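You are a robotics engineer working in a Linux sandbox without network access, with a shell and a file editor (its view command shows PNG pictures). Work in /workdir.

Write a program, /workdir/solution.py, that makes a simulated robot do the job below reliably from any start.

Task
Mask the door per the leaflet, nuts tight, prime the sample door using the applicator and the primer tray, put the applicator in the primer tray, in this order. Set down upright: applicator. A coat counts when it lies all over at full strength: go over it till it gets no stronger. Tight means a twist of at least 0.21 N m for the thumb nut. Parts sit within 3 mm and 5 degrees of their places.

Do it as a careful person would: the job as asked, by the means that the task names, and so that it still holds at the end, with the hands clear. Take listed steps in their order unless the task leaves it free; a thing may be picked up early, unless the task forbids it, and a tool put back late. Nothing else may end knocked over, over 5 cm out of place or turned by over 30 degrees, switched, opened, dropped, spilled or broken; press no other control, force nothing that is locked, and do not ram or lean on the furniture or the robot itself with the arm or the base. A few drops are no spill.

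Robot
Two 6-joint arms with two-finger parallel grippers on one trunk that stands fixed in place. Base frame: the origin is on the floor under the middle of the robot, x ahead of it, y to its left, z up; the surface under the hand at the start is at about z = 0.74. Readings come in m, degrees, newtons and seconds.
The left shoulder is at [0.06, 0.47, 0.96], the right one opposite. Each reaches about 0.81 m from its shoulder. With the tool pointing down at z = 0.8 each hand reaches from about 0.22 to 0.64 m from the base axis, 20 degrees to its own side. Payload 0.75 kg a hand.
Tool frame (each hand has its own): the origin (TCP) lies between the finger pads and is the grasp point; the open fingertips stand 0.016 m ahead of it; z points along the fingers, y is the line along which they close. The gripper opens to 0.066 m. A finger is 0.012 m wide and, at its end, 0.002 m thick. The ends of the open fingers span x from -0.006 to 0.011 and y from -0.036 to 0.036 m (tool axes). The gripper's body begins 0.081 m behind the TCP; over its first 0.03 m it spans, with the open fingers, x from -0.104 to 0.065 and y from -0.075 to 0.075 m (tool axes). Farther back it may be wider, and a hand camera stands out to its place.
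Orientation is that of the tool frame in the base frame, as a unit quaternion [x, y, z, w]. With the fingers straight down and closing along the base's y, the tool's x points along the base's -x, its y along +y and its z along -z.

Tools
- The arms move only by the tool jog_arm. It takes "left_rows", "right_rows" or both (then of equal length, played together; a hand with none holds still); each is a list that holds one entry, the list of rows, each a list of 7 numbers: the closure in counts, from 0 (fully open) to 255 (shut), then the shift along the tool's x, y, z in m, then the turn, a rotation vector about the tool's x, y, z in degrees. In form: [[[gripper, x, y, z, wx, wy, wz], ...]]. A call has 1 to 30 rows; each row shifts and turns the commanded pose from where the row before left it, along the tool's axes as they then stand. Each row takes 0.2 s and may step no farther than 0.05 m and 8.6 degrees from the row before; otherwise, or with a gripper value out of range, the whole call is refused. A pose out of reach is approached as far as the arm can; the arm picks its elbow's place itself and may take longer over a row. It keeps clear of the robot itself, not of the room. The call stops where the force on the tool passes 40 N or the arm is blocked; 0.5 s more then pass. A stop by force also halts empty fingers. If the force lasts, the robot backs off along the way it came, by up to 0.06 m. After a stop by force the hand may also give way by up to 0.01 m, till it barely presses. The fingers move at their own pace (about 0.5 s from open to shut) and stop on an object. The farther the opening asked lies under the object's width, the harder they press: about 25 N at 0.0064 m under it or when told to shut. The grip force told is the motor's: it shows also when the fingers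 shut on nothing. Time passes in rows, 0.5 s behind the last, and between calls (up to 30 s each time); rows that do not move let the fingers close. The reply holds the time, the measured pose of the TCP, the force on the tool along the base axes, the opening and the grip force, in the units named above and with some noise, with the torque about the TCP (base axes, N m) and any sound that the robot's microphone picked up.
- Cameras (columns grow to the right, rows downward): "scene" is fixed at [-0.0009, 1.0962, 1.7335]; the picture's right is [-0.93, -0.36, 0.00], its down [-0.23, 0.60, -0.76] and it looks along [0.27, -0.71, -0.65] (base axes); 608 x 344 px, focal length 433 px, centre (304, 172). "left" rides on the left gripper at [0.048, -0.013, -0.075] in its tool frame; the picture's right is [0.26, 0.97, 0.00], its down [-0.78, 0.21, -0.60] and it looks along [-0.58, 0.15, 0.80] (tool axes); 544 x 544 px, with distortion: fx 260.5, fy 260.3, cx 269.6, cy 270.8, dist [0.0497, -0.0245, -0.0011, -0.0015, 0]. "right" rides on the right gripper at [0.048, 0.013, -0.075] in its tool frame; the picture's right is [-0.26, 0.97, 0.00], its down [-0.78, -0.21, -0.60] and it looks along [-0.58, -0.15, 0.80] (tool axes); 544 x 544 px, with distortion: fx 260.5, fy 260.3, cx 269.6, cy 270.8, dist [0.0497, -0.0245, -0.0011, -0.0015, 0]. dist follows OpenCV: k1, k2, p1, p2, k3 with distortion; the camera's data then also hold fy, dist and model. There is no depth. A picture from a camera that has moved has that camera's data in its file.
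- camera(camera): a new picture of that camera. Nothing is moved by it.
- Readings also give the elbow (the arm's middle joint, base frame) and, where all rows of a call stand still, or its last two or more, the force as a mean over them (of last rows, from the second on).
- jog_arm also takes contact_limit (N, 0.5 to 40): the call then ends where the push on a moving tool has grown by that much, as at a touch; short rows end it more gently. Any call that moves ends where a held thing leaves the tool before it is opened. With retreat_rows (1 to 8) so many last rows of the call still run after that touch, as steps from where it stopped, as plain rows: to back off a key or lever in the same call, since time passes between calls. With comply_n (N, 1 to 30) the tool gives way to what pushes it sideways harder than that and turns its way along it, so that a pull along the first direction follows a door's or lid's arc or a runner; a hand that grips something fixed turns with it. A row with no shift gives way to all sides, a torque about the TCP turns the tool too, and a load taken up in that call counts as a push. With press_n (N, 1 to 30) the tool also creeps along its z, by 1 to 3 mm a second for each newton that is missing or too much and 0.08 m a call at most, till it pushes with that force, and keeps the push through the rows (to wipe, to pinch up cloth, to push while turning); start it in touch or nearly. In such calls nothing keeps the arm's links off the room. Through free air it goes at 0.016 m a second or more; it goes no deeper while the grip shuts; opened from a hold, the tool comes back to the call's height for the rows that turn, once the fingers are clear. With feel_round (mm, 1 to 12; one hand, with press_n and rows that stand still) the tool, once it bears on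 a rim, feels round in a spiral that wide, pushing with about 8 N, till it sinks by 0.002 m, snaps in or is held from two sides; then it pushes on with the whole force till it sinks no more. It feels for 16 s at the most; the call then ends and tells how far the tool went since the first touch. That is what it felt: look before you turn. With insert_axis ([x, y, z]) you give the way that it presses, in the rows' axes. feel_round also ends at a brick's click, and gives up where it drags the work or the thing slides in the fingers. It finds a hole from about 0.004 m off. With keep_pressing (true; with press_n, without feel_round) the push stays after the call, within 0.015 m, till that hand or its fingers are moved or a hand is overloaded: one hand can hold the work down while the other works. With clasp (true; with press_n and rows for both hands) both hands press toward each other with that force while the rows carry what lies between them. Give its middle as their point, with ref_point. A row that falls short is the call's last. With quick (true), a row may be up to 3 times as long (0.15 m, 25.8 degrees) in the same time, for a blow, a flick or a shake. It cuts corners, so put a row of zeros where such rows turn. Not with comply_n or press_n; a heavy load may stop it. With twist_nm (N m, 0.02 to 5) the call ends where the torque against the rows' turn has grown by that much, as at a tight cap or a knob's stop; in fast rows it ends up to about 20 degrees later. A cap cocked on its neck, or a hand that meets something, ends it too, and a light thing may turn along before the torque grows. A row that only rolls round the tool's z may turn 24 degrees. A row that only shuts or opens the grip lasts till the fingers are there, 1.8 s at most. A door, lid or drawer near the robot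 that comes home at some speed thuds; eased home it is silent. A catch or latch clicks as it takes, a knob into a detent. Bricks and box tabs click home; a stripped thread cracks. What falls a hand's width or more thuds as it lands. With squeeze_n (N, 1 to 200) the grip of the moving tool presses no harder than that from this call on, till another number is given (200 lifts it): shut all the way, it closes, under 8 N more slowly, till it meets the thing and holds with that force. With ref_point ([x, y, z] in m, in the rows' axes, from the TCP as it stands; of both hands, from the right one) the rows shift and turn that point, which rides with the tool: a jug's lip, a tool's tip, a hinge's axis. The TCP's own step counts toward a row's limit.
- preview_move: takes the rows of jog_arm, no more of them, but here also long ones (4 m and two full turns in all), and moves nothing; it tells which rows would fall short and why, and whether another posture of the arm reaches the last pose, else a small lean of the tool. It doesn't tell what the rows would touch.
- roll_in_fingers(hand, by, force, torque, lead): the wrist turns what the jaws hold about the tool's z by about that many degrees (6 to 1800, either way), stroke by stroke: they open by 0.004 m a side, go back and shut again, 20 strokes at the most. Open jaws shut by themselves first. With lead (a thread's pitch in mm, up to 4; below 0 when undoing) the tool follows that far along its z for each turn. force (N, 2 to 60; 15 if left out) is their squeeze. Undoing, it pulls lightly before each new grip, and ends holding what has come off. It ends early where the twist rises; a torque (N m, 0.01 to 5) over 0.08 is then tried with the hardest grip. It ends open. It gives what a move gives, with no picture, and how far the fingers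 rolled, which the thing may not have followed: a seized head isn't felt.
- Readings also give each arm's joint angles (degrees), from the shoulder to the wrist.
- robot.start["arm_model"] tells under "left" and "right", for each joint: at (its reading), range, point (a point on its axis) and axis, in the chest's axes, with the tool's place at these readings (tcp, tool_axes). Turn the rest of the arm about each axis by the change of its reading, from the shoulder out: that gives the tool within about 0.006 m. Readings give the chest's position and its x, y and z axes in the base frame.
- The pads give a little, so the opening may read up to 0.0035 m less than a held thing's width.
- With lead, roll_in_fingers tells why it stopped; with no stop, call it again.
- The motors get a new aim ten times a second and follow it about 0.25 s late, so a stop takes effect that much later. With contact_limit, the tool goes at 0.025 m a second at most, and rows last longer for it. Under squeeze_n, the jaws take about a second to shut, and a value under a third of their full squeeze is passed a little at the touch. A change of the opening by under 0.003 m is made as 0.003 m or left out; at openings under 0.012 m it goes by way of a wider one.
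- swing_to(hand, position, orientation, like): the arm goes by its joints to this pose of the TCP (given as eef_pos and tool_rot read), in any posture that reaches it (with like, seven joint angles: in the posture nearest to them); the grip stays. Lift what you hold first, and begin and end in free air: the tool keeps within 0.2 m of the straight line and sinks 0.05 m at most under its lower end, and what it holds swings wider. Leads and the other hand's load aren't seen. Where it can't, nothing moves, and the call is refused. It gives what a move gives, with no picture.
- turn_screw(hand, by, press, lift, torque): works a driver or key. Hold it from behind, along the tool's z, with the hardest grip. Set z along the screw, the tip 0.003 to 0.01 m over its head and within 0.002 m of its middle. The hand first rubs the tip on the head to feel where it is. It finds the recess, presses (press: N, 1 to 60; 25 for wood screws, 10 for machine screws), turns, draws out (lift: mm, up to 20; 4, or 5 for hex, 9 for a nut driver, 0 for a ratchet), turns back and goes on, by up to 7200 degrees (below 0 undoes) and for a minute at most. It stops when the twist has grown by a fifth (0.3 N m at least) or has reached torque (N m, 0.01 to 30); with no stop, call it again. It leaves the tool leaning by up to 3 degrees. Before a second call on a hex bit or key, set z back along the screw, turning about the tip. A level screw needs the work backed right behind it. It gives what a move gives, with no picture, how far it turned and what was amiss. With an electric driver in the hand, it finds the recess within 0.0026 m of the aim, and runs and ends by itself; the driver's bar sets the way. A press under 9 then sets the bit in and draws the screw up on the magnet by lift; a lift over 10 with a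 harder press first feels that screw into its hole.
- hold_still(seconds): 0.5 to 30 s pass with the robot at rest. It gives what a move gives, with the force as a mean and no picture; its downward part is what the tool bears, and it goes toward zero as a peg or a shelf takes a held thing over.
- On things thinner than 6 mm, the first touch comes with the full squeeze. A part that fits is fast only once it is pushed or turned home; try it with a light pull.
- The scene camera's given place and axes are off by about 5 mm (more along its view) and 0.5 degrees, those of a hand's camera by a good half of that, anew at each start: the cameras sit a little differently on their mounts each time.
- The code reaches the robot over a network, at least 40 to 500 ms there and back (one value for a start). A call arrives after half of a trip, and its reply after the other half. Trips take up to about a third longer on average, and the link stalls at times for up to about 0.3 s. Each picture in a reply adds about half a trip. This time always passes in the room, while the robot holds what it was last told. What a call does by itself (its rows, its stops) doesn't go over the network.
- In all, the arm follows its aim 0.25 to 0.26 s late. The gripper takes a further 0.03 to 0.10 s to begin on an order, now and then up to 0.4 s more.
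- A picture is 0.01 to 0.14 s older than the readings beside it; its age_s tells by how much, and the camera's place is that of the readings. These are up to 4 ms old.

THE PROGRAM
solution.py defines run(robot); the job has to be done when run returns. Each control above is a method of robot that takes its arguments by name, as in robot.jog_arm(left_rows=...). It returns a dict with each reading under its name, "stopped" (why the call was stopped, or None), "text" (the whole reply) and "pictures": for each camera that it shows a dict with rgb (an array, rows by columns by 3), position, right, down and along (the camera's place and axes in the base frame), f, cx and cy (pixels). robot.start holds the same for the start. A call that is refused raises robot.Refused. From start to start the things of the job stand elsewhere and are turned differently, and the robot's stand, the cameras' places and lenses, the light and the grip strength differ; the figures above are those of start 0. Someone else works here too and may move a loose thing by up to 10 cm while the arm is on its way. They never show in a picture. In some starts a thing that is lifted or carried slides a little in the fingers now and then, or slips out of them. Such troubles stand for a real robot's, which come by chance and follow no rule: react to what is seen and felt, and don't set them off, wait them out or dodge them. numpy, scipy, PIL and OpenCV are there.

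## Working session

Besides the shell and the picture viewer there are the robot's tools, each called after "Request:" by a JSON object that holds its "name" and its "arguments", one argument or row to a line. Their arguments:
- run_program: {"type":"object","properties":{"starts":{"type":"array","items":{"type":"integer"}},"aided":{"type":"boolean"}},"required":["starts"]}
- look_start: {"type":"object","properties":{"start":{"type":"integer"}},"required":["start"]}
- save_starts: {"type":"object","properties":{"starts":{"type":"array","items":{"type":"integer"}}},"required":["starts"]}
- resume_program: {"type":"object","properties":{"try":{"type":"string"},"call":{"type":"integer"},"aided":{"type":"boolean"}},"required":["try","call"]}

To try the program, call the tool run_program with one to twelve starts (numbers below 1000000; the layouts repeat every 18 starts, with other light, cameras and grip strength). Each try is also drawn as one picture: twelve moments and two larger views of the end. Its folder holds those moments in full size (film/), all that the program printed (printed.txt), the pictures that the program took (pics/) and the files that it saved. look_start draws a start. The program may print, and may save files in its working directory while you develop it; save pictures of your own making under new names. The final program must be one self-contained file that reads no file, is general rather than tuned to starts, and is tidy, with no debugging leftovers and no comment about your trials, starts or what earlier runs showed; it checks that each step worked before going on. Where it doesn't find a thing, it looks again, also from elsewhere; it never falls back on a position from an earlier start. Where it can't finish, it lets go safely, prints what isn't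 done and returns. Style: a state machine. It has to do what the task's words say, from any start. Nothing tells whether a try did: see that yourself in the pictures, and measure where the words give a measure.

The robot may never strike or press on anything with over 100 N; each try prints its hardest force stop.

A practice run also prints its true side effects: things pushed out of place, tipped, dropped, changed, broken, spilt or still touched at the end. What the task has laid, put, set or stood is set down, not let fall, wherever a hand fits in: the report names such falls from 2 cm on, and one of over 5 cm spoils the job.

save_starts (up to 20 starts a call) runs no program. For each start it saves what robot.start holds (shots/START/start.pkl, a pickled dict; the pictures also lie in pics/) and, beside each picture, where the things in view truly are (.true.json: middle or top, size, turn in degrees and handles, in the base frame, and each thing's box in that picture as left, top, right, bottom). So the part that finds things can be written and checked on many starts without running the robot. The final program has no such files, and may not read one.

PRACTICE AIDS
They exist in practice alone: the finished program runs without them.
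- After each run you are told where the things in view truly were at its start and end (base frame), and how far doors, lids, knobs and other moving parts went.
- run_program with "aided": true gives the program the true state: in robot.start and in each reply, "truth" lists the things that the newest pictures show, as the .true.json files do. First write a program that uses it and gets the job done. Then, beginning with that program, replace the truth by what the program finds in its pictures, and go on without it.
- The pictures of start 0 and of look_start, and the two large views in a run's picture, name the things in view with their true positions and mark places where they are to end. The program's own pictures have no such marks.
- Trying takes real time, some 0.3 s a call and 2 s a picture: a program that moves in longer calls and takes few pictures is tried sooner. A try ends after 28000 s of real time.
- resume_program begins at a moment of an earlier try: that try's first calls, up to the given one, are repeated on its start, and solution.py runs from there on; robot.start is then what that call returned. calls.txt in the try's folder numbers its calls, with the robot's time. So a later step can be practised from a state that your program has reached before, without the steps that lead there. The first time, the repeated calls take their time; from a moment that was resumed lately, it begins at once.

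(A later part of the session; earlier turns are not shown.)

View /workdir/view/scenes0.png

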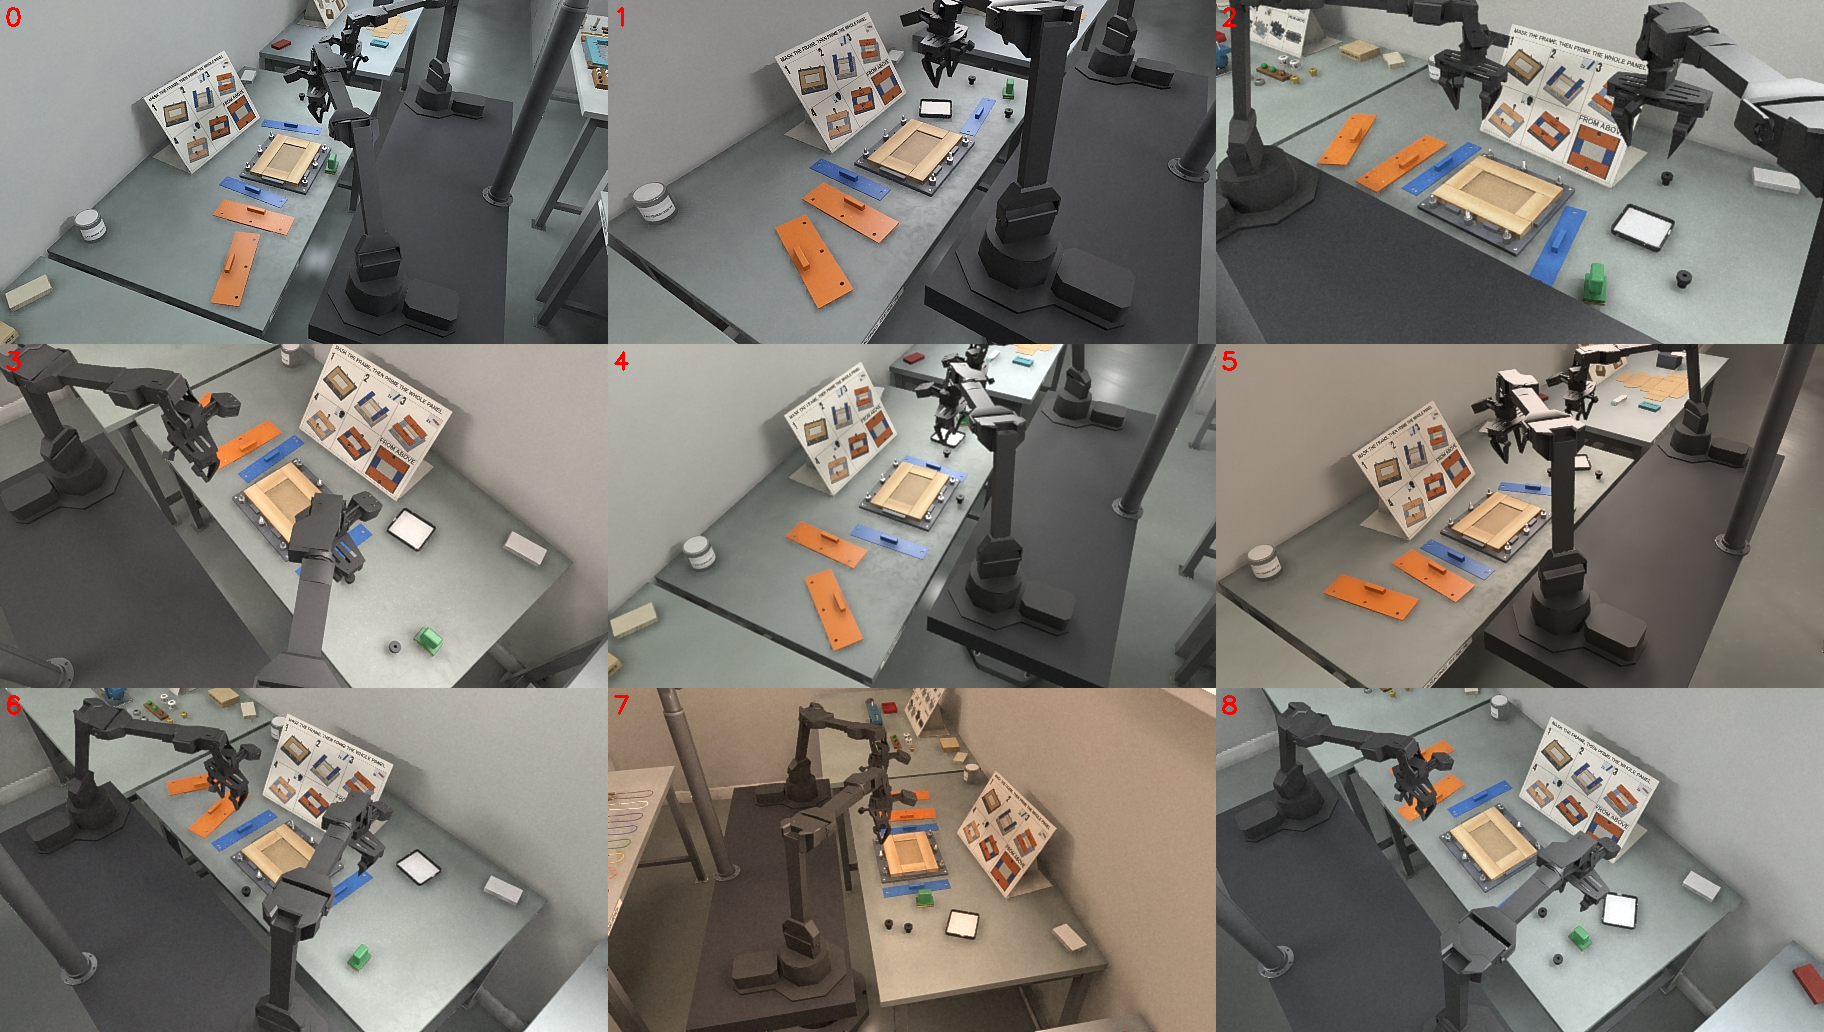

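View /workdir/view/scenes1.png

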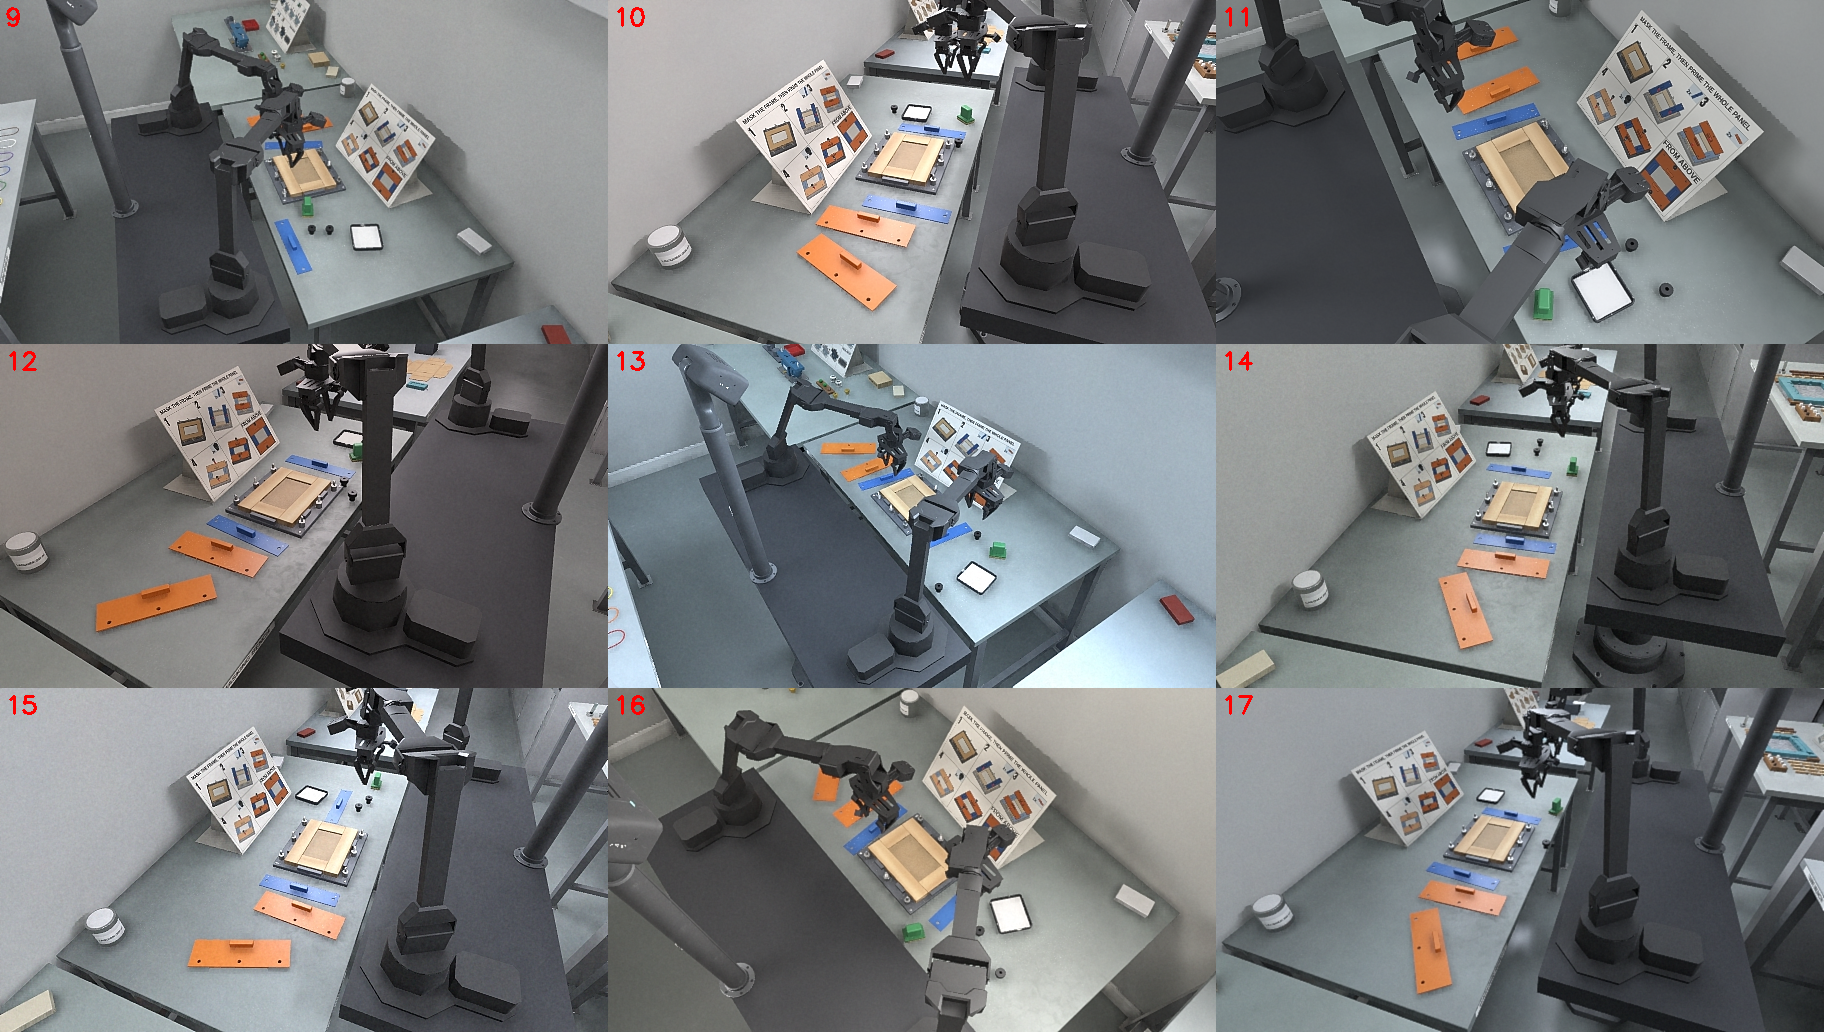

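```bash
cd /workdir; python3 -c "
import json,pickle
for i in range(18):
    d=json.load(open(f'shots/{i}/pics/000_scene.true.json'))
    s=pickle.load(open(f'shots/{i}/start.pkl','rb'))
    print(i, s['left_eef_pos'], s['right_eef_pos'], s['chest position'], s['chest axes'][0], s['pictures']['scene']['position'])
    for t in sorted(d['things'],key=lambda t:t['name']):
        if 'centre' in t: print('    ',t['name'],t['centre'][:2],t['size'],t['yaw'],t['foot_top_z'])
"
```

```text
0 [0.353, 0.03, 1.0206] [0.3427, -0.2397, 1.0132] [-0.0002, 0.0, 0.96] [1.0, 0.0004, 0.0] [-9.0000e-04  1.0962e+00  1.7335e+00]
     applicator [0.334, -0.049] [0.06, 0.04, 0.058] 97.0 [0.74, 0.798]
     end shield [0.543, 0.163] [0.05, 0.244, 0.021] -96.0 [0.74, 0.761]
     end shield [0.571, -0.238] [0.05, 0.244, 0.021] 97.0 [0.74, 0.761]
     primer tray [0.356, -0.283] [0.11, 0.1, 0.018] 86.0 [0.74, 0.758]
     sample door [0.495, -0.02] [0.24, 0.18, 0.018] -90.0 [0.752, 0.77]
     side shield [0.487, 0.269] [0.25, 0.077, 0.022] 2.0 [0.74, 0.762]
     side shield [0.445, 0.459] [0.25, 0.077, 0.022] 103.0 [0.74, 0.762]
     thumb nut [0.608, -0.453] [0.028, 0.028, 0.028] -11.0 [0.74, 0.768]
     thumb nut [0.522, -0.396] [0.028, 0.028, 0.028] -41.0 [0.74, 0.768]
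1 [0.3667, 0.2011, 1.0165] [0.3239, -0.1431, 1.0142] [0.0001, 0.0003, 0.9599] [1.0, 0.0, 0.0] [1.3000e-03 9.5070e-01 1.4292e+00]
     applicator [0.341, -0.295] [0.06, 0.04, 0.058] -69.0 [0.74, 0.798]
     end shield [0.547, 0.367] [0.05, 0.244, 0.021] -91.0 [0.74, 0.761]
     end shield [0.375, -0.112] [0.05, 0.244, 0.021] -174.0 [0.74, 0.761]
     leaflet [0.755, 0.098] [0.42, 0.193, 0.265] -89.0 [0.74, 1.005]
     primer tray [0.515, -0.064] [0.11, 0.1, 0.018] 27.0 [0.74, 0.758]
     sample door [0.445, 0.18] [0.24, 0.18, 0.018] -90.0 [0.752, 0.77]
     side shield [0.469, 0.464] [0.25, 0.077, 0.022] -4.0 [0.74, 0.762]
     side shield [0.453, 0.617] [0.25, 0.077, 0.022] 155.0 [0.74, 0.762]
     thumb nut [0.492, -0.307] [0.028, 0.028, 0.028] 23.0 [0.74, 0.768]
     thumb nut [0.29, -0.154] [0.028, 0.028, 0.028] -74.0 [0.74, 0.768]
2 [0.3789, 0.1774, 0.9769] [0.3691, -0.1963, 1.0319] [-0.0001, -0.0002, 0.9601] [1.0, 0.0, 0.0] [-0.2657 -0.3706  1.4479]
     applicator [0.28, -0.173] [0.06, 0.04, 0.058] 23.0 [0.74, 0.798]
     end shield [0.425, 0.319] [0.05, 0.244, 0.021] -92.0 [0.74, 0.761]
     end shield [0.348, -0.057] [0.05, 0.244, 0.021] -80.0 [0.74, 0.761]
     leaflet [0.689, 0.13] [0.42, 0.193, 0.265] -95.0 [0.74, 1.005]
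     primer tray [0.485, -0.185] [0.11, 0.1, 0.018] -90.0 [0.74, 0.758]
     sample door [0.395, 0.13] [0.24, 0.18, 0.018] -90.0 [0.752, 0.77]
     side shield [0.384, 0.418] [0.25, 0.077, 0.022] -1.0 [0.74, 0.762]
     side shield [0.382, 0.622] [0.25, 0.077, 0.022] 29.0 [0.74, 0.762]
     thumb nut [0.386, -0.304] [0.028, 0.028, 0.028] -116.0 [0.74, 0.768]
     thumb nut [0.668, -0.171] [0.028, 0.028, 0.028] -67.0 [0.74, 0.768]
3 [0.2726, 0.1012, 1.0871] [0.3561, -0.2193, 1.0257] [0.0001, 0.0, 0.96] [1.0, 0.0004, 0.0] [ 0.0968 -0.4582  1.7502]
     applicator [0.51, -0.443] [0.06, 0.04, 0.058] -83.0 [0.74, 0.798]
     end shield [0.561, 0.269] [0.05, 0.244, 0.021] 95.0 [0.74, 0.761]
     end shield [0.495, -0.115] [0.05, 0.244, 0.021] -90.0 [0.74, 0.761]
     primer tray [0.712, -0.198] [0.11, 0.1, 0.018] 102.0 [0.74, 0.758]
     sample door [0.495, 0.08] [0.24, 0.18, 0.018] -90.0 [0.752, 0.77]
     side shield [0.525, 0.371] [0.25, 0.077, 0.022] 0.0 [0.74, 0.762]
     side shield [0.464, 0.571] [0.25, 0.077, 0.022] 27.0 [0.74, 0.762]
     thumb nut [0.433, -0.403] [0.028, 0.028, 0.028] 98.0 [0.74, 0.768]
     thumb nut [0.469, -0.203] [0.028, 0.028, 0.028] -98.0 [0.74, 0.768]
4 [0.3319, 0.1245, 1.0079] [0.337, -0.1083, 1.005] [0.0001, 0.0, 0.96] [1.0, 0.0004, 0.0] [-0.0513  1.1907  1.7665]
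     applicator [0.448, -0.364] [0.06, 0.04, 0.058] 130.0 [0.74, 0.798]
     end shield [0.412, 0.353] [0.05, 0.244, 0.021] -88.0 [0.74, 0.761]
     end shield [0.434, -0.033] [0.05, 0.244, 0.021] -91.0 [0.74, 0.761]
     primer tray [0.458, -0.229] [0.11, 0.1, 0.018] 174.0 [0.74, 0.758]
     sample door [0.445, 0.13] [0.24, 0.18, 0.018] -90.0 [0.752, 0.77]
     side shield [0.575, 0.448] [0.25, 0.077, 0.022] -3.0 [0.74, 0.762]
     side shield [0.436, 0.632] [0.25, 0.077, 0.022] -39.0 [0.74, 0.762]
     thumb nut [0.419, -0.12] [0.028, 0.028, 0.028] -175.0 [0.74, 0.768]
     thumb nut [0.284, 0.093] [0.028, 0.028, 0.028] -22.0 [0.74, 0.768]
5 [0.3593, 0.2153, 1.0438] [0.3329, -0.1208, 1.0112] [0.0001, 0.0, 0.9599] [1.0, 0.0, 0.0] [-0.2611  1.1237  1.6584]
     applicator [0.29, 0.005] [0.06, 0.04, 0.058] -81.0 [0.74, 0.798]
     end shield [0.453, 0.376] [0.05, 0.244, 0.021] -91.0 [0.74, 0.761]
     end shield [0.461, -0.054] [0.05, 0.244, 0.021] -68.0 [0.74, 0.761]
     leaflet [0.752, 0.2] [0.42, 0.193, 0.265] -80.0 [0.74, 1.005]
     primer tray [0.421, -0.289] [0.11, 0.1, 0.018] -142.0 [0.74, 0.758]
     sample door [0.445, 0.18] [0.24, 0.18, 0.018] -90.0 [0.752, 0.77]
     side shield [0.464, 0.466] [0.25, 0.077, 0.022] -3.0 [0.74, 0.762]
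     side shield [0.543, 0.618] [0.25, 0.077, 0.022] 11.0 [0.74, 0.762]
     thumb nut [0.303, -0.249] [0.028, 0.028, 0.028] -176.0 [0.74, 0.768]
     thumb nut [0.456, -0.168] [0.028, 0.028, 0.028] -111.0 [0.74, 0.768]
6 [0.3417, 0.0927, 1.009] [0.4241, -0.3021, 1.0197] [-0.0, -0.0, 0.9598] [1.0, 0.0, 0.0] [-0.1452 -0.7761  1.9091]
     applicator [0.372, -0.415] [0.06, 0.04, 0.058] 8.0 [0.74, 0.798]
     end shield [0.433, 0.186] [0.05, 0.244, 0.021] -90.0 [0.74, 0.761]
     end shield [0.489, -0.215] [0.05, 0.244, 0.021] -92.0 [0.74, 0.761]
     leaflet [0.71, 0.089] [0.42, 0.193, 0.265] -81.0 [0.74, 1.005]
     primer tray [0.742, -0.313] [0.11, 0.1, 0.018] -95.0 [0.74, 0.758]
     sample door [0.445, -0.02] [0.24, 0.18, 0.018] -90.0 [0.752, 0.77]
     side shield [0.416, 0.311] [0.25, 0.077, 0.022] -164.0 [0.74, 0.762]
     side shield [0.457, 0.487] [0.25, 0.077, 0.022] -23.0 [0.74, 0.762]
     thumb nut [0.275, -0.035] [0.028, 0.028, 0.028] -79.0 [0.74, 0.768]
     thumb nut [0.319, -0.178] [0.028, 0.028, 0.028] 54.0 [0.74, 0.768]
7 [0.3403, 0.0983, 1.0427] [0.315, -0.1616, 1.0406] [-0.0, -0.0002, 0.9601] [1.0, 0.0, 0.0] [ 0.1888 -1.3473  1.8867]
     applicator [0.452, -0.185] [0.06, 0.04, 0.058] -6.0 [0.74, 0.798]
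     end shield [0.483, 0.262] [0.05, 0.244, 0.021] -91.0 [0.74, 0.761]
     end shield [0.44, -0.104] [0.05, 0.244, 0.021] -90.0 [0.74, 0.761]
     primer tray [0.551, -0.314] [0.11, 0.1, 0.018] -115.0 [0.74, 0.758]
     sample door [0.445, 0.08] [0.24, 0.18, 0.018] -90.0 [0.752, 0.77]
     side shield [0.49, 0.371] [0.25, 0.077, 0.022] -5.0 [0.74, 0.762]
     side shield [0.498, 0.532] [0.25, 0.077, 0.022] -8.0 [0.74, 0.762]
     thumb nut [0.372, -0.303] [0.028, 0.028, 0.028] -108.0 [0.74, 0.768]
     thumb nut [0.312, -0.275] [0.028, 0.028, 0.028] 54.0 [0.74, 0.768]
8 [0.2856, 0.0498, 1.0451] [0.4452, -0.3895, 1.0262] [0.0002, -0.0001, 0.96] [1.0, 0.0, 0.0] [-0.0048 -0.7716  1.9898]
     applicator [0.497, -0.4] [0.06, 0.04, 0.058] -87.0 [0.74, 0.798]
     end shield [0.58, 0.229] [0.05, 0.244, 0.021] -92.0 [0.74, 0.761]
     end shield [0.478, -0.176] [0.05, 0.244, 0.021] -82.0 [0.74, 0.761]
     primer tray [0.655, -0.4] [0.11, 0.1, 0.018] 41.0 [0.74, 0.758]
     sample door [0.495, 0.03] [0.24, 0.18, 0.018] -90.0 [0.752, 0.77]
     side shield [0.443, 0.337] [0.25, 0.077, 0.022] 8.0 [0.74, 0.762]
     side shield [0.514, 0.522] [0.25, 0.077, 0.022] -176.0 [0.74, 0.762]
     thumb nut [0.404, -0.412] [0.028, 0.028, 0.028] -160.0 [0.74, 0.768]
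     thumb nut [0.462, -0.271] [0.028, 0.028, 0.028] -46.0 [0.74, 0.768]
9 [0.3404, 0.0978, 1.0012] [0.3142, -0.1629, 1.0394] [0.0001, 0.0001, 0.96] [1.0, 0.0, 0.0] [-0.0083 -1.2725  1.9156]
     applicator [0.394, -0.119] [0.06, 0.04, 0.058] 72.0 [0.74, 0.798]
     end shield [0.472, 0.288] [0.05, 0.244, 0.021] -107.0 [0.74, 0.761]
     end shield [0.294, -0.251] [0.05, 0.244, 0.021] -179.0 [0.74, 0.761]
     leaflet [0.751, 0.02] [0.42, 0.193, 0.265] -85.0 [0.74, 1.005]
     primer tray [0.536, -0.306] [0.11, 0.1, 0.018] 73.0 [0.74, 0.758]
     sample door [0.445, 0.08] [0.24, 0.18, 0.018] -90.0 [0.752, 0.77]
     side shield [0.558, 0.403] [0.25, 0.077, 0.022] 0.0 [0.74, 0.762]
     side shield [0.456, 0.522] [0.25, 0.077, 0.022] 1.0 [0.74, 0.762]
     thumb nut [0.373, -0.22] [0.028, 0.028, 0.028] 160.0 [0.74, 0.768]
     thumb nut [0.429, -0.242] [0.028, 0.028, 0.028] -79.0 [0.74, 0.768]
10 [0.2709, 0.1049, 1.0735] [0.387, -0.1589, 0.9765] [-0.0001, -0.0002, 0.96] [1.0, 0.0004, 0.0] [0.1473 0.9884 1.4163]
     applicator [0.318, -0.241] [0.06, 0.04, 0.058] 140.0 [0.74, 0.798]
     end shield [0.384, 0.292] [0.05, 0.244, 0.021] -90.0 [0.74, 0.761]
     end shield [0.422, -0.128] [0.05, 0.244, 0.021] -89.0 [0.74, 0.761]
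     primer tray [0.508, -0.232] [0.11, 0.1, 0.018] 93.0 [0.74, 0.758]
     sample door [0.445, 0.08] [0.24, 0.18, 0.018] -90.0 [0.752, 0.77]
     side shield [0.464, 0.385] [0.25, 0.077, 0.022] -1.0 [0.74, 0.762]
     side shield [0.457, 0.527] [0.25, 0.077, 0.022] -22.0 [0.74, 0.762]
     thumb nut [0.31, -0.056] [0.028, 0.028, 0.028] 17.0 [0.74, 0.768]
     thumb nut [0.601, -0.228] [0.028, 0.028, 0.028] -94.0 [0.74, 0.768]
11 [0.3391, 0.1029, 1.0386] [0.4096, -0.2807, 1.0064] [-0.0001, 0.0001, 0.96] [1.0, 0.0, 0.0] [ 0.1956 -0.4983  1.6748]
     applicator [0.362, -0.284] [0.06, 0.04, 0.058] -123.0 [0.74, 0.798]
     end shield [0.5, 0.224] [0.05, 0.244, 0.021] -97.0 [0.74, 0.761]
     end shield [0.461, -0.17] [0.05, 0.244, 0.021] -101.0 [0.74, 0.761]
     primer tray [0.489, -0.316] [0.11, 0.1, 0.018] 88.0 [0.74, 0.758]
     sample door [0.495, 0.03] [0.24, 0.18, 0.018] -90.0 [0.752, 0.77]
     side shield [0.552, 0.328] [0.25, 0.077, 0.022] 2.0 [0.74, 0.762]
     side shield [0.584, 0.53] [0.25, 0.077, 0.022] -2.0 [0.74, 0.762]
     thumb nut [0.603, -0.262] [0.028, 0.028, 0.028] 112.0 [0.74, 0.768]
     thumb nut [0.607, -0.382] [0.028, 0.028, 0.028] 3.0 [0.74, 0.768]
12 [0.3263, 0.1385, 1.0261] [0.326, -0.1391, 1.0608] [0.0, 0.0, 0.9601] [1.0, 0.0, 0.0] [-0.0858  0.9813  1.4429]
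     applicator [0.352, -0.206] [0.06, 0.04, 0.058] 38.0 [0.74, 0.798]
     end shield [0.459, 0.318] [0.05, 0.244, 0.021] -94.0 [0.74, 0.761]
     end shield [0.448, -0.094] [0.05, 0.244, 0.021] -90.0 [0.74, 0.761]
     primer tray [0.431, -0.313] [0.11, 0.1, 0.018] 91.0 [0.74, 0.758]
     sample door [0.445, 0.13] [0.24, 0.18, 0.018] -90.0 [0.752, 0.77]
     side shield [0.477, 0.415] [0.25, 0.077, 0.022] 4.0 [0.74, 0.762]
     side shield [0.496, 0.605] [0.25, 0.077, 0.022] 50.0 [0.74, 0.762]
     thumb nut [0.274, 0.035] [0.028, 0.028, 0.028] -19.0 [0.74, 0.768]
     thumb nut [0.327, -0.023] [0.028, 0.028, 0.028] -165.0 [0.74, 0.768]
13 [0.3452, 0.0781, 0.9752] [0.4297, -0.3002, 1.0194] [0.0, 0.0001, 0.96] [1.0, 0.0, 0.0] [-0.3482 -1.0838  2.0641]
     applicator [0.544, -0.316] [0.06, 0.04, 0.058] 135.0 [0.74, 0.798]
     end shield [0.434, 0.273] [0.05, 0.244, 0.021] 81.0 [0.74, 0.761]
     end shield [0.428, -0.134] [0.05, 0.244, 0.021] -96.0 [0.74, 0.761]
     leaflet [0.715, 0.092] [0.42, 0.193, 0.265] -81.0 [0.74, 1.005]
     primer tray [0.407, -0.361] [0.11, 0.1, 0.018] 106.0 [0.74, 0.758]
     sample door [0.445, 0.08] [0.24, 0.18, 0.018] -90.0 [0.752, 0.77]
     side shield [0.414, 0.38] [0.25, 0.077, 0.022] -2.0 [0.74, 0.762]
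     side shield [0.403, 0.553] [0.25, 0.077, 0.022] -34.0 [0.74, 0.762]
     thumb nut [0.27, -0.325] [0.028, 0.028, 0.028] 170.0 [0.74, 0.768]
     thumb nut [0.534, -0.212] [0.028, 0.028, 0.028] -130.0 [0.74, 0.768]
14 [0.3178, 0.1568, 1.0574] [0.3277, -0.1339, 1.0413] [-0.0, 0.0001, 0.9598] [1.0, 0.0, 0.0] [0.1563 1.3597 1.5895]
     applicator [0.308, -0.162] [0.06, 0.04, 0.058] -87.0 [0.74, 0.798]
     end shield [0.415, 0.309] [0.05, 0.244, 0.021] -88.0 [0.74, 0.761]
     end shield [0.506, -0.125] [0.05, 0.244, 0.021] -93.0 [0.74, 0.761]
     primer tray [0.625, -0.27] [0.11, 0.1, 0.018] -79.0 [0.74, 0.758]
     sample door [0.445, 0.13] [0.24, 0.18, 0.018] -90.0 [0.752, 0.77]
     side shield [0.423, 0.408] [0.25, 0.077, 0.022] 2.0 [0.74, 0.762]
     side shield [0.477, 0.595] [0.25, 0.077, 0.022] -57.0 [0.74, 0.762]
     thumb nut [0.467, -0.269] [0.028, 0.028, 0.028] 73.0 [0.74, 0.768]
     thumb nut [0.472, -0.359] [0.028, 0.028, 0.028] 159.0 [0.74, 0.768]
15 [0.2779, 0.0839, 1.0528] [0.3086, -0.1733, 1.0829] [-0.0001, -0.0002, 0.96] [1.0, 0.0004, 0.0] [0.1292 0.8938 1.4806]
     applicator [0.32, -0.406] [0.06, 0.04, 0.058] 94.0 [0.74, 0.798]
     end shield [0.401, 0.278] [0.05, 0.244, 0.021] -89.0 [0.74, 0.761]
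     end shield [0.424, -0.202] [0.05, 0.244, 0.021] 2.0 [0.74, 0.761]
     primer tray [0.552, -0.225] [0.11, 0.1, 0.018] 170.0 [0.74, 0.758]
     sample door [0.395, 0.08] [0.24, 0.18, 0.018] -90.0 [0.752, 0.77]
     side shield [0.366, 0.363] [0.25, 0.077, 0.022] -2.0 [0.74, 0.762]
     side shield [0.455, 0.532] [0.25, 0.077, 0.022] 21.0 [0.74, 0.762]
     thumb nut [0.32, -0.265] [0.028, 0.028, 0.028] -144.0 [0.74, 0.768]
     thumb nut [0.344, -0.195] [0.028, 0.028, 0.028] -19.0 [0.74, 0.768]
16 [0.2864, 0.0474, 1.0549] [0.3527, -0.2256, 1.0257] [-0.0, 0.0001, 0.9599] [1.0, 0.0004, 0.0] [-0.0796 -0.5484  2.0273]
     applicator [0.24, -0.157] [0.06, 0.04, 0.058] -26.0 [0.74, 0.798]
     end shield [0.378, 0.206] [0.05, 0.244, 0.021] 97.0 [0.74, 0.761]
     end shield [0.425, -0.162] [0.05, 0.244, 0.021] -84.0 [0.74, 0.761]
     primer tray [0.499, -0.288] [0.11, 0.1, 0.018] -117.0 [0.74, 0.758]
     sample door [0.395, 0.03] [0.24, 0.18, 0.018] -90.0 [0.752, 0.77]
     side shield [0.426, 0.313] [0.25, 0.077, 0.022] 4.0 [0.74, 0.762]
     side shield [0.392, 0.498] [0.25, 0.077, 0.022] 47.0 [0.74, 0.762]
     thumb nut [0.388, -0.273] [0.028, 0.028, 0.028] 26.0 [0.74, 0.768]
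     thumb nut [0.348, -0.398] [0.028, 0.028, 0.028] 168.0 [0.74, 0.768]
17 [0.3315, 0.125, 1.0033] [0.3308, -0.1269, 1.0143] [-0.0, -0.0, 0.9599] [1.0, 0.0, 0.0] [0.0984 0.9738 1.444 ]
     applicator [0.325, -0.204] [0.06, 0.04, 0.058] 77.0 [0.74, 0.798]
     end shield [0.516, 0.278] [0.05, 0.244, 0.021] -94.0 [0.74, 0.761]
     end shield [0.49, -0.115] [0.05, 0.244, 0.021] -93.0 [0.74, 0.761]
     primer tray [0.625, -0.232] [0.11, 0.1, 0.018] -90.0 [0.74, 0.758]
     sample door [0.495, 0.08] [0.24, 0.18, 0.018] -90.0 [0.752, 0.77]
     side shield [0.471, 0.368] [0.25, 0.077, 0.022] 2.0 [0.74, 0.762]
     side shield [0.476, 0.553] [0.25, 0.077, 0.022] -54.0 [0.74, 0.762]
     thumb nut [0.302, 0.048] [0.028, 0.028, 0.028] -104.0 [0.74, 0.768]
```

```bash
cd /workdir; python3 -c "
import cv2, numpy as np
ims=[cv2.imread(f'shots/{i}/pics/000_{c}.png')[::-1,::-1] for i in (1,2,3) for c in ('left','right')]
cv2.imwrite('view/a.png',np.vstack([np.hstack(ims[0::2]),np.hstack(ims[1::2])]))
im=cv2.imread('shots/2/pics/000_scene.png')
cv2.imwrite('view/b.png',cv2.resize(im[10:290,90:450],None,fx=4,fy=4,interpolation=cv2.INTER_CUBIC))
"
```

```text
(no output)
```

View /workdir/view/a.png

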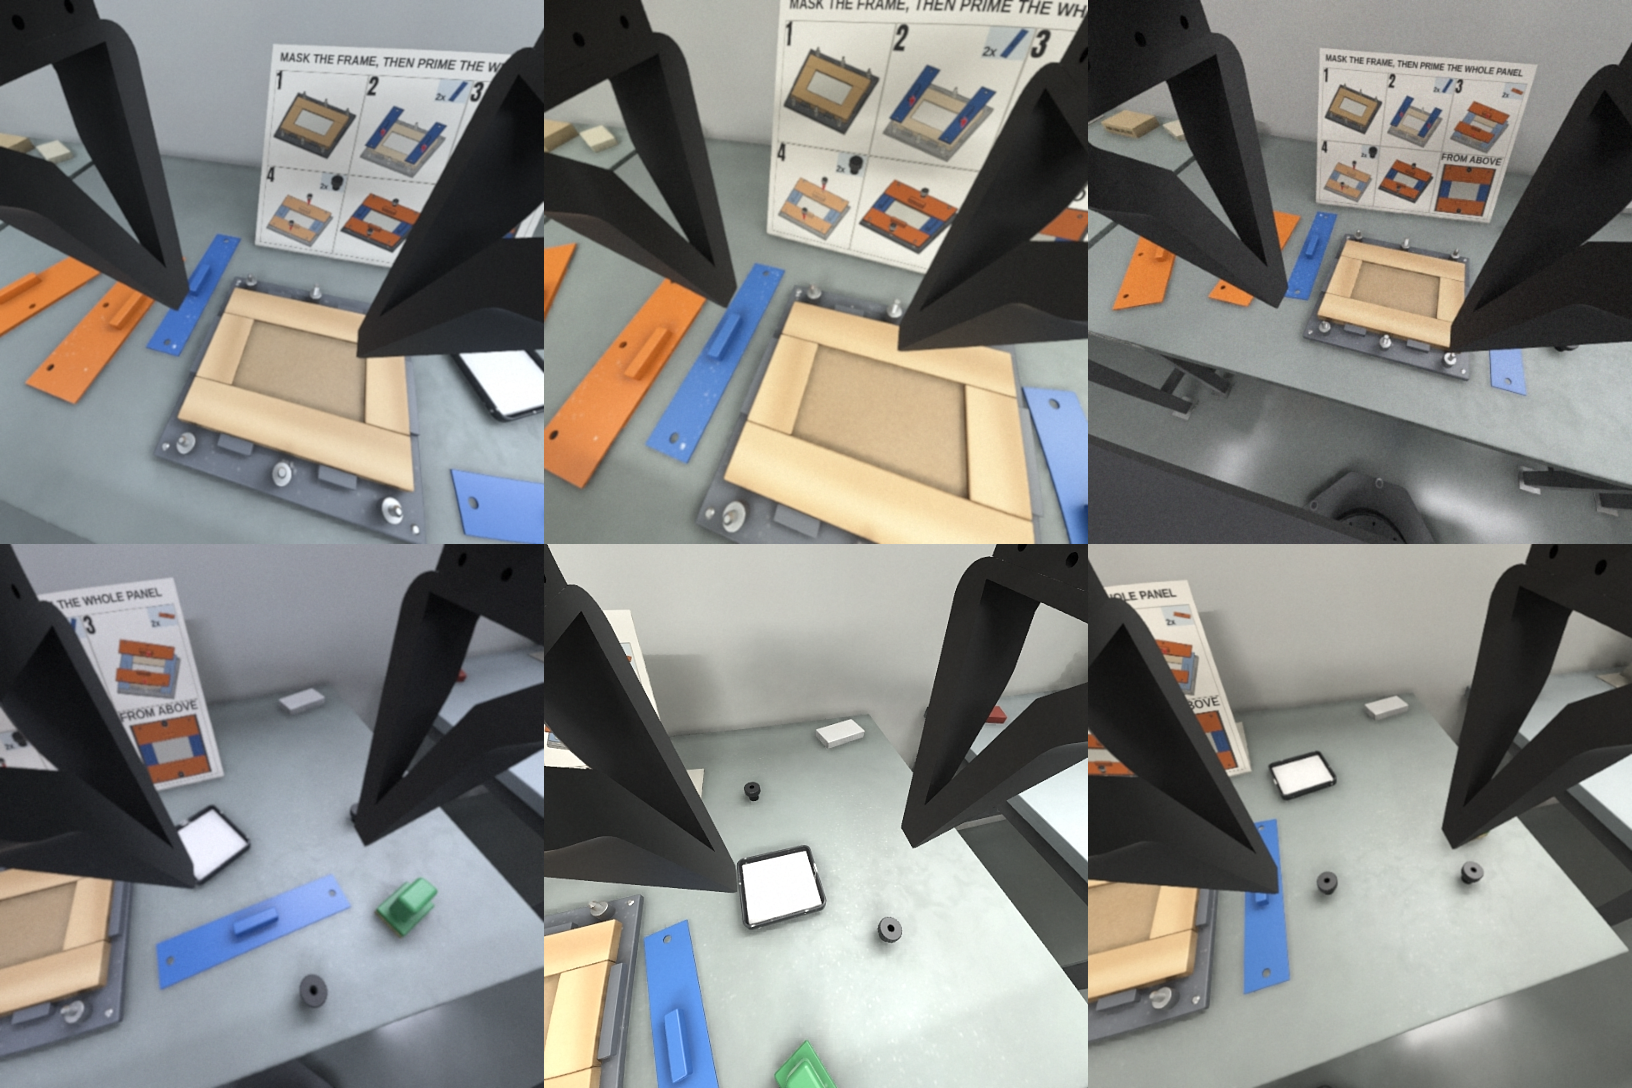

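View /workdir/view/b.png

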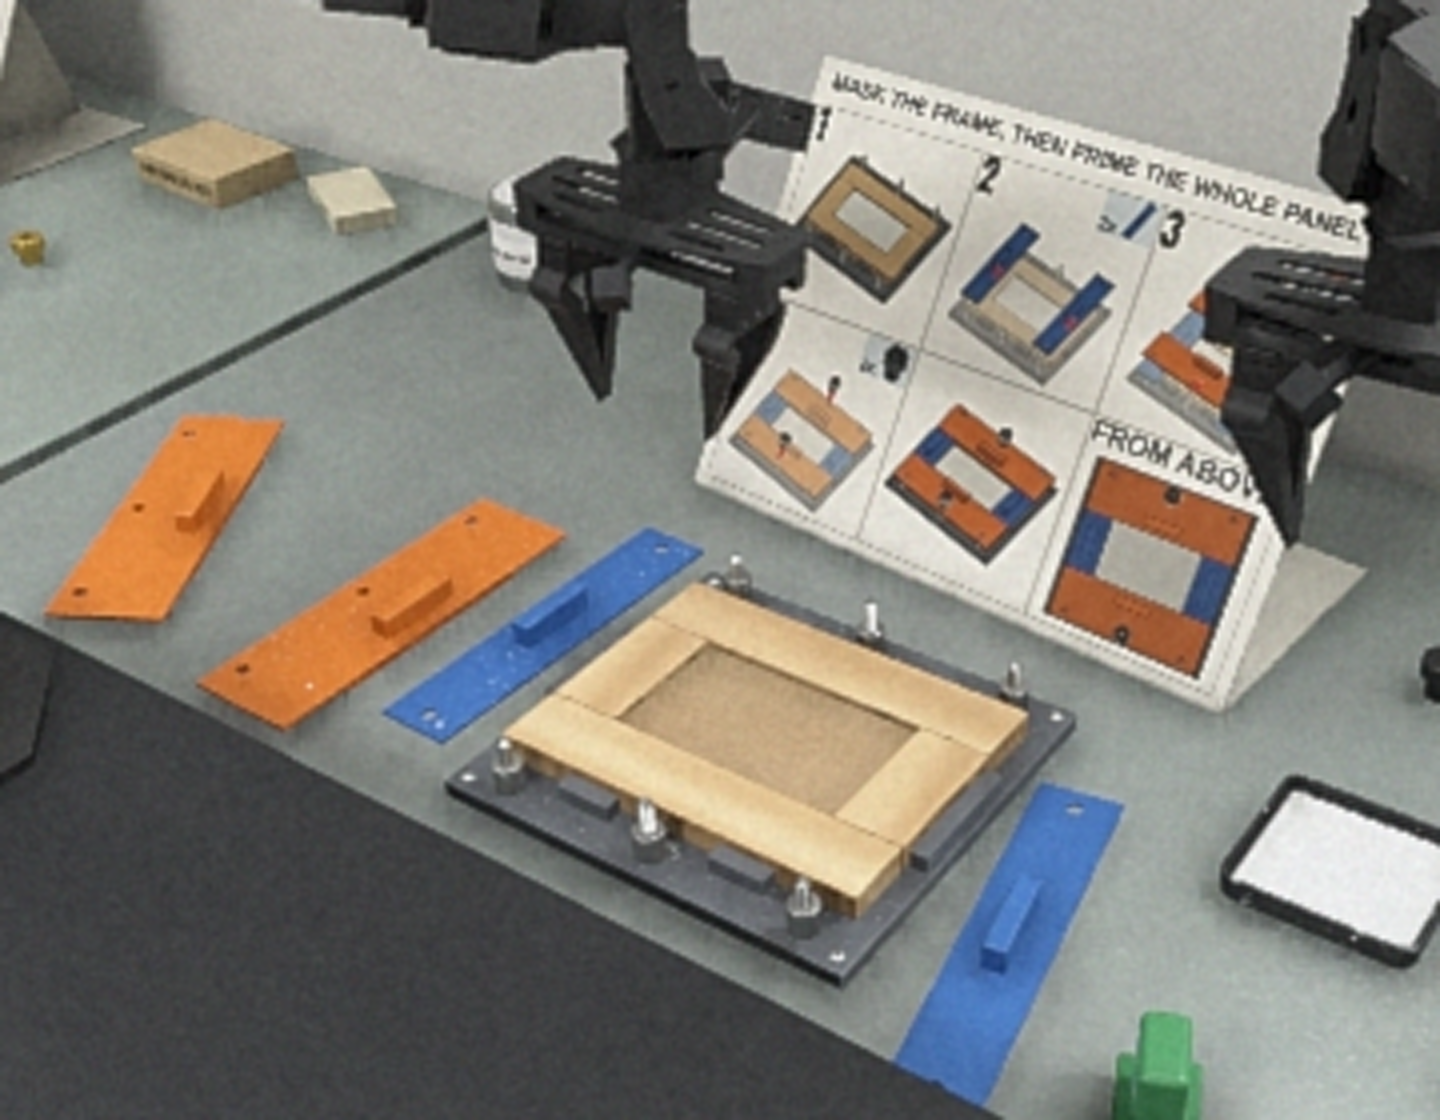

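```bash
cd /workdir; cat > solution.py <<'EOF'
import numpy as np, pickle, time
from scipy.spatial.transform import Rotation as Rot

def pose(r, h):
    return np.array(r[h+'_eef_pos']), Rot.from_quat(r[h+'_tool_rot']).as_matrix()

def rows_to(p0, R0, p1, R1, grip=0, step=0.03, turn=7.0):
    rv = Rot.from_matrix(R0.T @ R1).as_rotvec()
    n = int(max(1, np.ceil(np.linalg.norm(p1-p0)/step), np.ceil(np.degrees(np.linalg.norm(rv))/turn)))
    rows = []
    R = R0
    for i in range(n):
        d = R.T @ ((p1-p0)/n)
        rows.append([grip, *map(float, d), *map(float, np.degrees(rv/n))])
        R = R @ Rot.from_rotvec(rv/n).as_matrix()
    return rows

DOWN = np.diag([-1., 1., -1.])
def ori(yaw=0, pitch=0):
    return Rot.from_euler('z', yaw, degrees=True).as_matrix() @ Rot.from_euler('y', -pitch, degrees=True).as_matrix() @ DOWN

def run(robot):
    r = robot.start
    print([m for m in dir(robot) if not m.startswith('_')])
    cmd = {h: pose(r, h) for h in ('left', 'right')}
    log = []
    def go(h, p, R, grip=0):
        p = np.array(p, float)
        rows = rows_to(*cmd[h], p, R, grip)
        t = time.time()
        r = robot.jog_arm(**{h+'_rows': [rows]})
        cmd[h] = (p, R)
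        pm, Rm = pose(r, h)
        print('go', h, p, 'err', np.round((pm-p)*1000, 1), np.round(Rot.from_matrix(Rm@R.T).as_rotvec(degrees=True), 2), r['stopped'], list(r['pictures']), round(time.time()-t, 2))
        return r
    def cam(c):
        t = time.time()
        r = robot.camera(camera=c)
        print('cam', c, round(time.time()-t, 2), r.keys())
        log.append(r)
        return r
    r = go('left', [0.40, 0.2, 1.0], ori(0, 0))
    print(r['text'])
    print(cam('left')['text'])
    go('left', [0.50, 0.15, 0.95], ori(-10, 25)); cam('left')
    go('left', [0.45, 0.15, 0.95], ori(0, -30)); cam('left')
    go('left', [0.36, 0.13, 0.88], ori(0, -30)); cam('left')
    go('left', [0.33, 0.2, 0.83], ori(-30, 10)); cam('left')
    go('left', [0.38, 0.33, 0.90], ori(0, -30)); cam('left')
    go('left', [0.36, 0.43, 0.90], ori(0, -30)); cam('left')
    go('left', [0.30, 0.40, 0.82], ori(0, 20)); cam('left')
    go('left', [0.30, 0.40, 0.95], ori(0, 0), 200); cam('left')
    go('left', [0.30, 0.40, 0.95], ori(0, 0), 255); cam('left')
    go('right', [0.40, -0.17, 0.90], ori(0, -30)); cam('right')
    go('right', [0.30, -0.28, 0.83], ori(0, 10)); cam('right')
    go('right', [0.24, -0.22, 0.86], ori(40, 10)); cam('right')
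    print(robot.preview_move(right_rows=[[[0,-0.3,0.3,0,0,0,0]]]))
    cam('scene')
    pickle.dump(log, open('log.pkl', 'wb'))
EOF
```

```text
(no output)
```

Request:
{"name": "run_program", "arguments": {
  "starts": [2],
  "aided": true
}}

```text
start 2: the program ran to its end; ended at 31 s after 28 calls; force stops 0; side effects: none; picture: runs/002_start2/film.png
truly, at the start (base frame, m): end shield middle [0.425, 0.319, 0.75], turned -92.0 degrees; side shield middle [0.384, 0.418, 0.751], turned -1.0 degrees; end shield middle [0.348, -0.057, 0.75], turned -80.0 degrees; side shield middle [0.382, 0.622, 0.751], turned 29.0 degrees; thumb nut middle [0.386, -0.304, 0.754], turned -116.0 degrees; thumb nut middle [0.668, -0.171, 0.754], turned -67.0 degrees; applicator middle [0.28, -0.173, 0.769], turned 23.0 degrees; sample door middle [0.395, 0.13, 0.761], turned -90.0 degrees; primer tray middle [0.485, -0.185, 0.749], turned -90.0 degrees; mask tray top [0.485, -0.185, 0.744], turned -90.0 degrees; leaflet middle [0.689, 0.13, 0.873], turned -95.0 degrees
truly, at the end (base frame, m): end shield middle [0.425, 0.319, 0.75], turned -92.0 degrees; side shield middle [0.384, 0.418, 0.751], turned -1.0 degrees; end shield middle [0.348, -0.057, 0.75], turned -80.0 degrees; side shield middle [0.382, 0.622, 0.751], turned 29.0 degrees; thumb nut middle [0.386, -0.304, 0.754], turned -116.0 degrees; thumb nut middle [0.668, -0.171, 0.754], turned -67.0 degrees; applicator middle [0.28, -0.173, 0.769], turned 23.0 degrees; sample door middle [0.395, 0.13, 0.761], turned -90.0 degrees; primer tray middle [0.485, -0.185, 0.749], turned -90.0 degrees; mask tray top [0.485, -0.185, 0.744], turned -90.0 degrees
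cam left 1.26 dict_keys(['stopped', 'text', 'taken', 'truth', 'pictures'])
go left [0.3  0.4  0.95] err [ 1.1  2.2 -7.8] [-0.46 -1.72 -0.34] None [] 0.96
cam left 1.0 dict_keys(['stopped', 'text', 'taken', 'truth', 'pictures'])
go right [ 0.4  -0.17  0.9 ] err [ 0.8 -1.8  4.9] [-0.14 -0.45 -0.08] None [] 1.47
cam right 1.22 dict_keys(['stopped', 'text', 'taken', 'truth', 'pictures'])
go right [ 0.3  -0.28  0.83] err [ 3.  -0.9 -2.7] [-0.64  0.94 -0.52] None [] 1.49
cam right 1.05 dict_keys(['stopped', 'text', 'taken', 'truth', 'pictures'])
go right [ 0.24 -0.22  0.86] err [ 2.4 -4.4 -7. ] [-1.15  0.32 -0.54] None [] 1.53
cam right 1.05 dict_keys(['stopped', 'text', 'taken', 'truth', 'pictures'])
{'stopped': None, 'text': 'right hand would fall short: row 1 (row 1: the arm is stretched; short by 0.089 m and 0.0 degrees; no clear posture reaches the last pose from here)', 'right hand would fall short': 'row 1 (row 1: the arm is stretched; short by 0.089 m and 0.0 degrees; no clear posture reaches the last pose from here)', 'truth': [{'name': 'end shield', 'centre': [0.425, 0.319, 0.75], 'size': [0.05, 0.244, 0.021], 'yaw': -92.0, 'tilt': 0, 'foot_top_z': [0.74, 0.761]}, {'name': 'side shield', 'centre': [0.384, 0.418, 0.751], 'size': [0.25, 0.077, 0.022], 'yaw': -1.0, 'tilt': 0, 'foot_top_z': [0.74, 0.762]}, {'name': 'end shield', 'centre': [0.348, -0.057, 0.75], 'size': [0.05, 0.244, 0.021], 'yaw': -80.0, 'tilt': 0, 'foot_top_z': [0.74, 0.761]}, {'name': 'side shield', 'centre': [0.382, 0.622, 0.751], 'size': [0.25, 0.077, 0.022], 'yaw': 29.0, 'tilt': 0, 'foot_top_z': [0.74, 0.762]}, {'name': 'thumb nut', 'centre': [0.386, -0.304, 0.754], 'size': [0.028, 0.028, 0.028], 'yaw': -116.0, 'tilt': 0, 'foot_top_z': [0.74, 0.768]}, {'name': 'thumb nut', 'centre': [0.668, -0.171,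 0.754], 'size': [0.028, 0.028, 0.028], 'yaw': -67.0, 'tilt': 0, 'foot_top_z': [0.74, 0.768]}, {'name': 'applicator', 'centre': [0.28, -0.173, 0.769], 'size': [0.06, 0.04, 0.058], 'yaw': 23.0, 'tilt': 0, 'foot_top_z': [0.74, 0.798]}, {'name': 'sample door', 'centre': [0.395, 0.13, 0.761], 'size': [0.24, 0.18, 0.018], 'yaw': -90.0, 'tilt': 0, 'foot_top_z': [0.752, 0.77]}, {'name': 'primer tray', 'centre': [0.485, -0.185, 0.749], 'size': [0.11, 0.1, 0.018], 'yaw': -90.0, 'tilt': 0, 'foot_top_z': [0.74, 0.758]}, {'name': 'mask tray', 'top': [0.485, -0.185, 0.744], 'size': [0.104, 0.094], 'yaw': -90.0}], 'pictures': {}}
cam scene 0.94 dict_keys(['stopped', 'text', 'taken', 'truth', 'pictures'])
```

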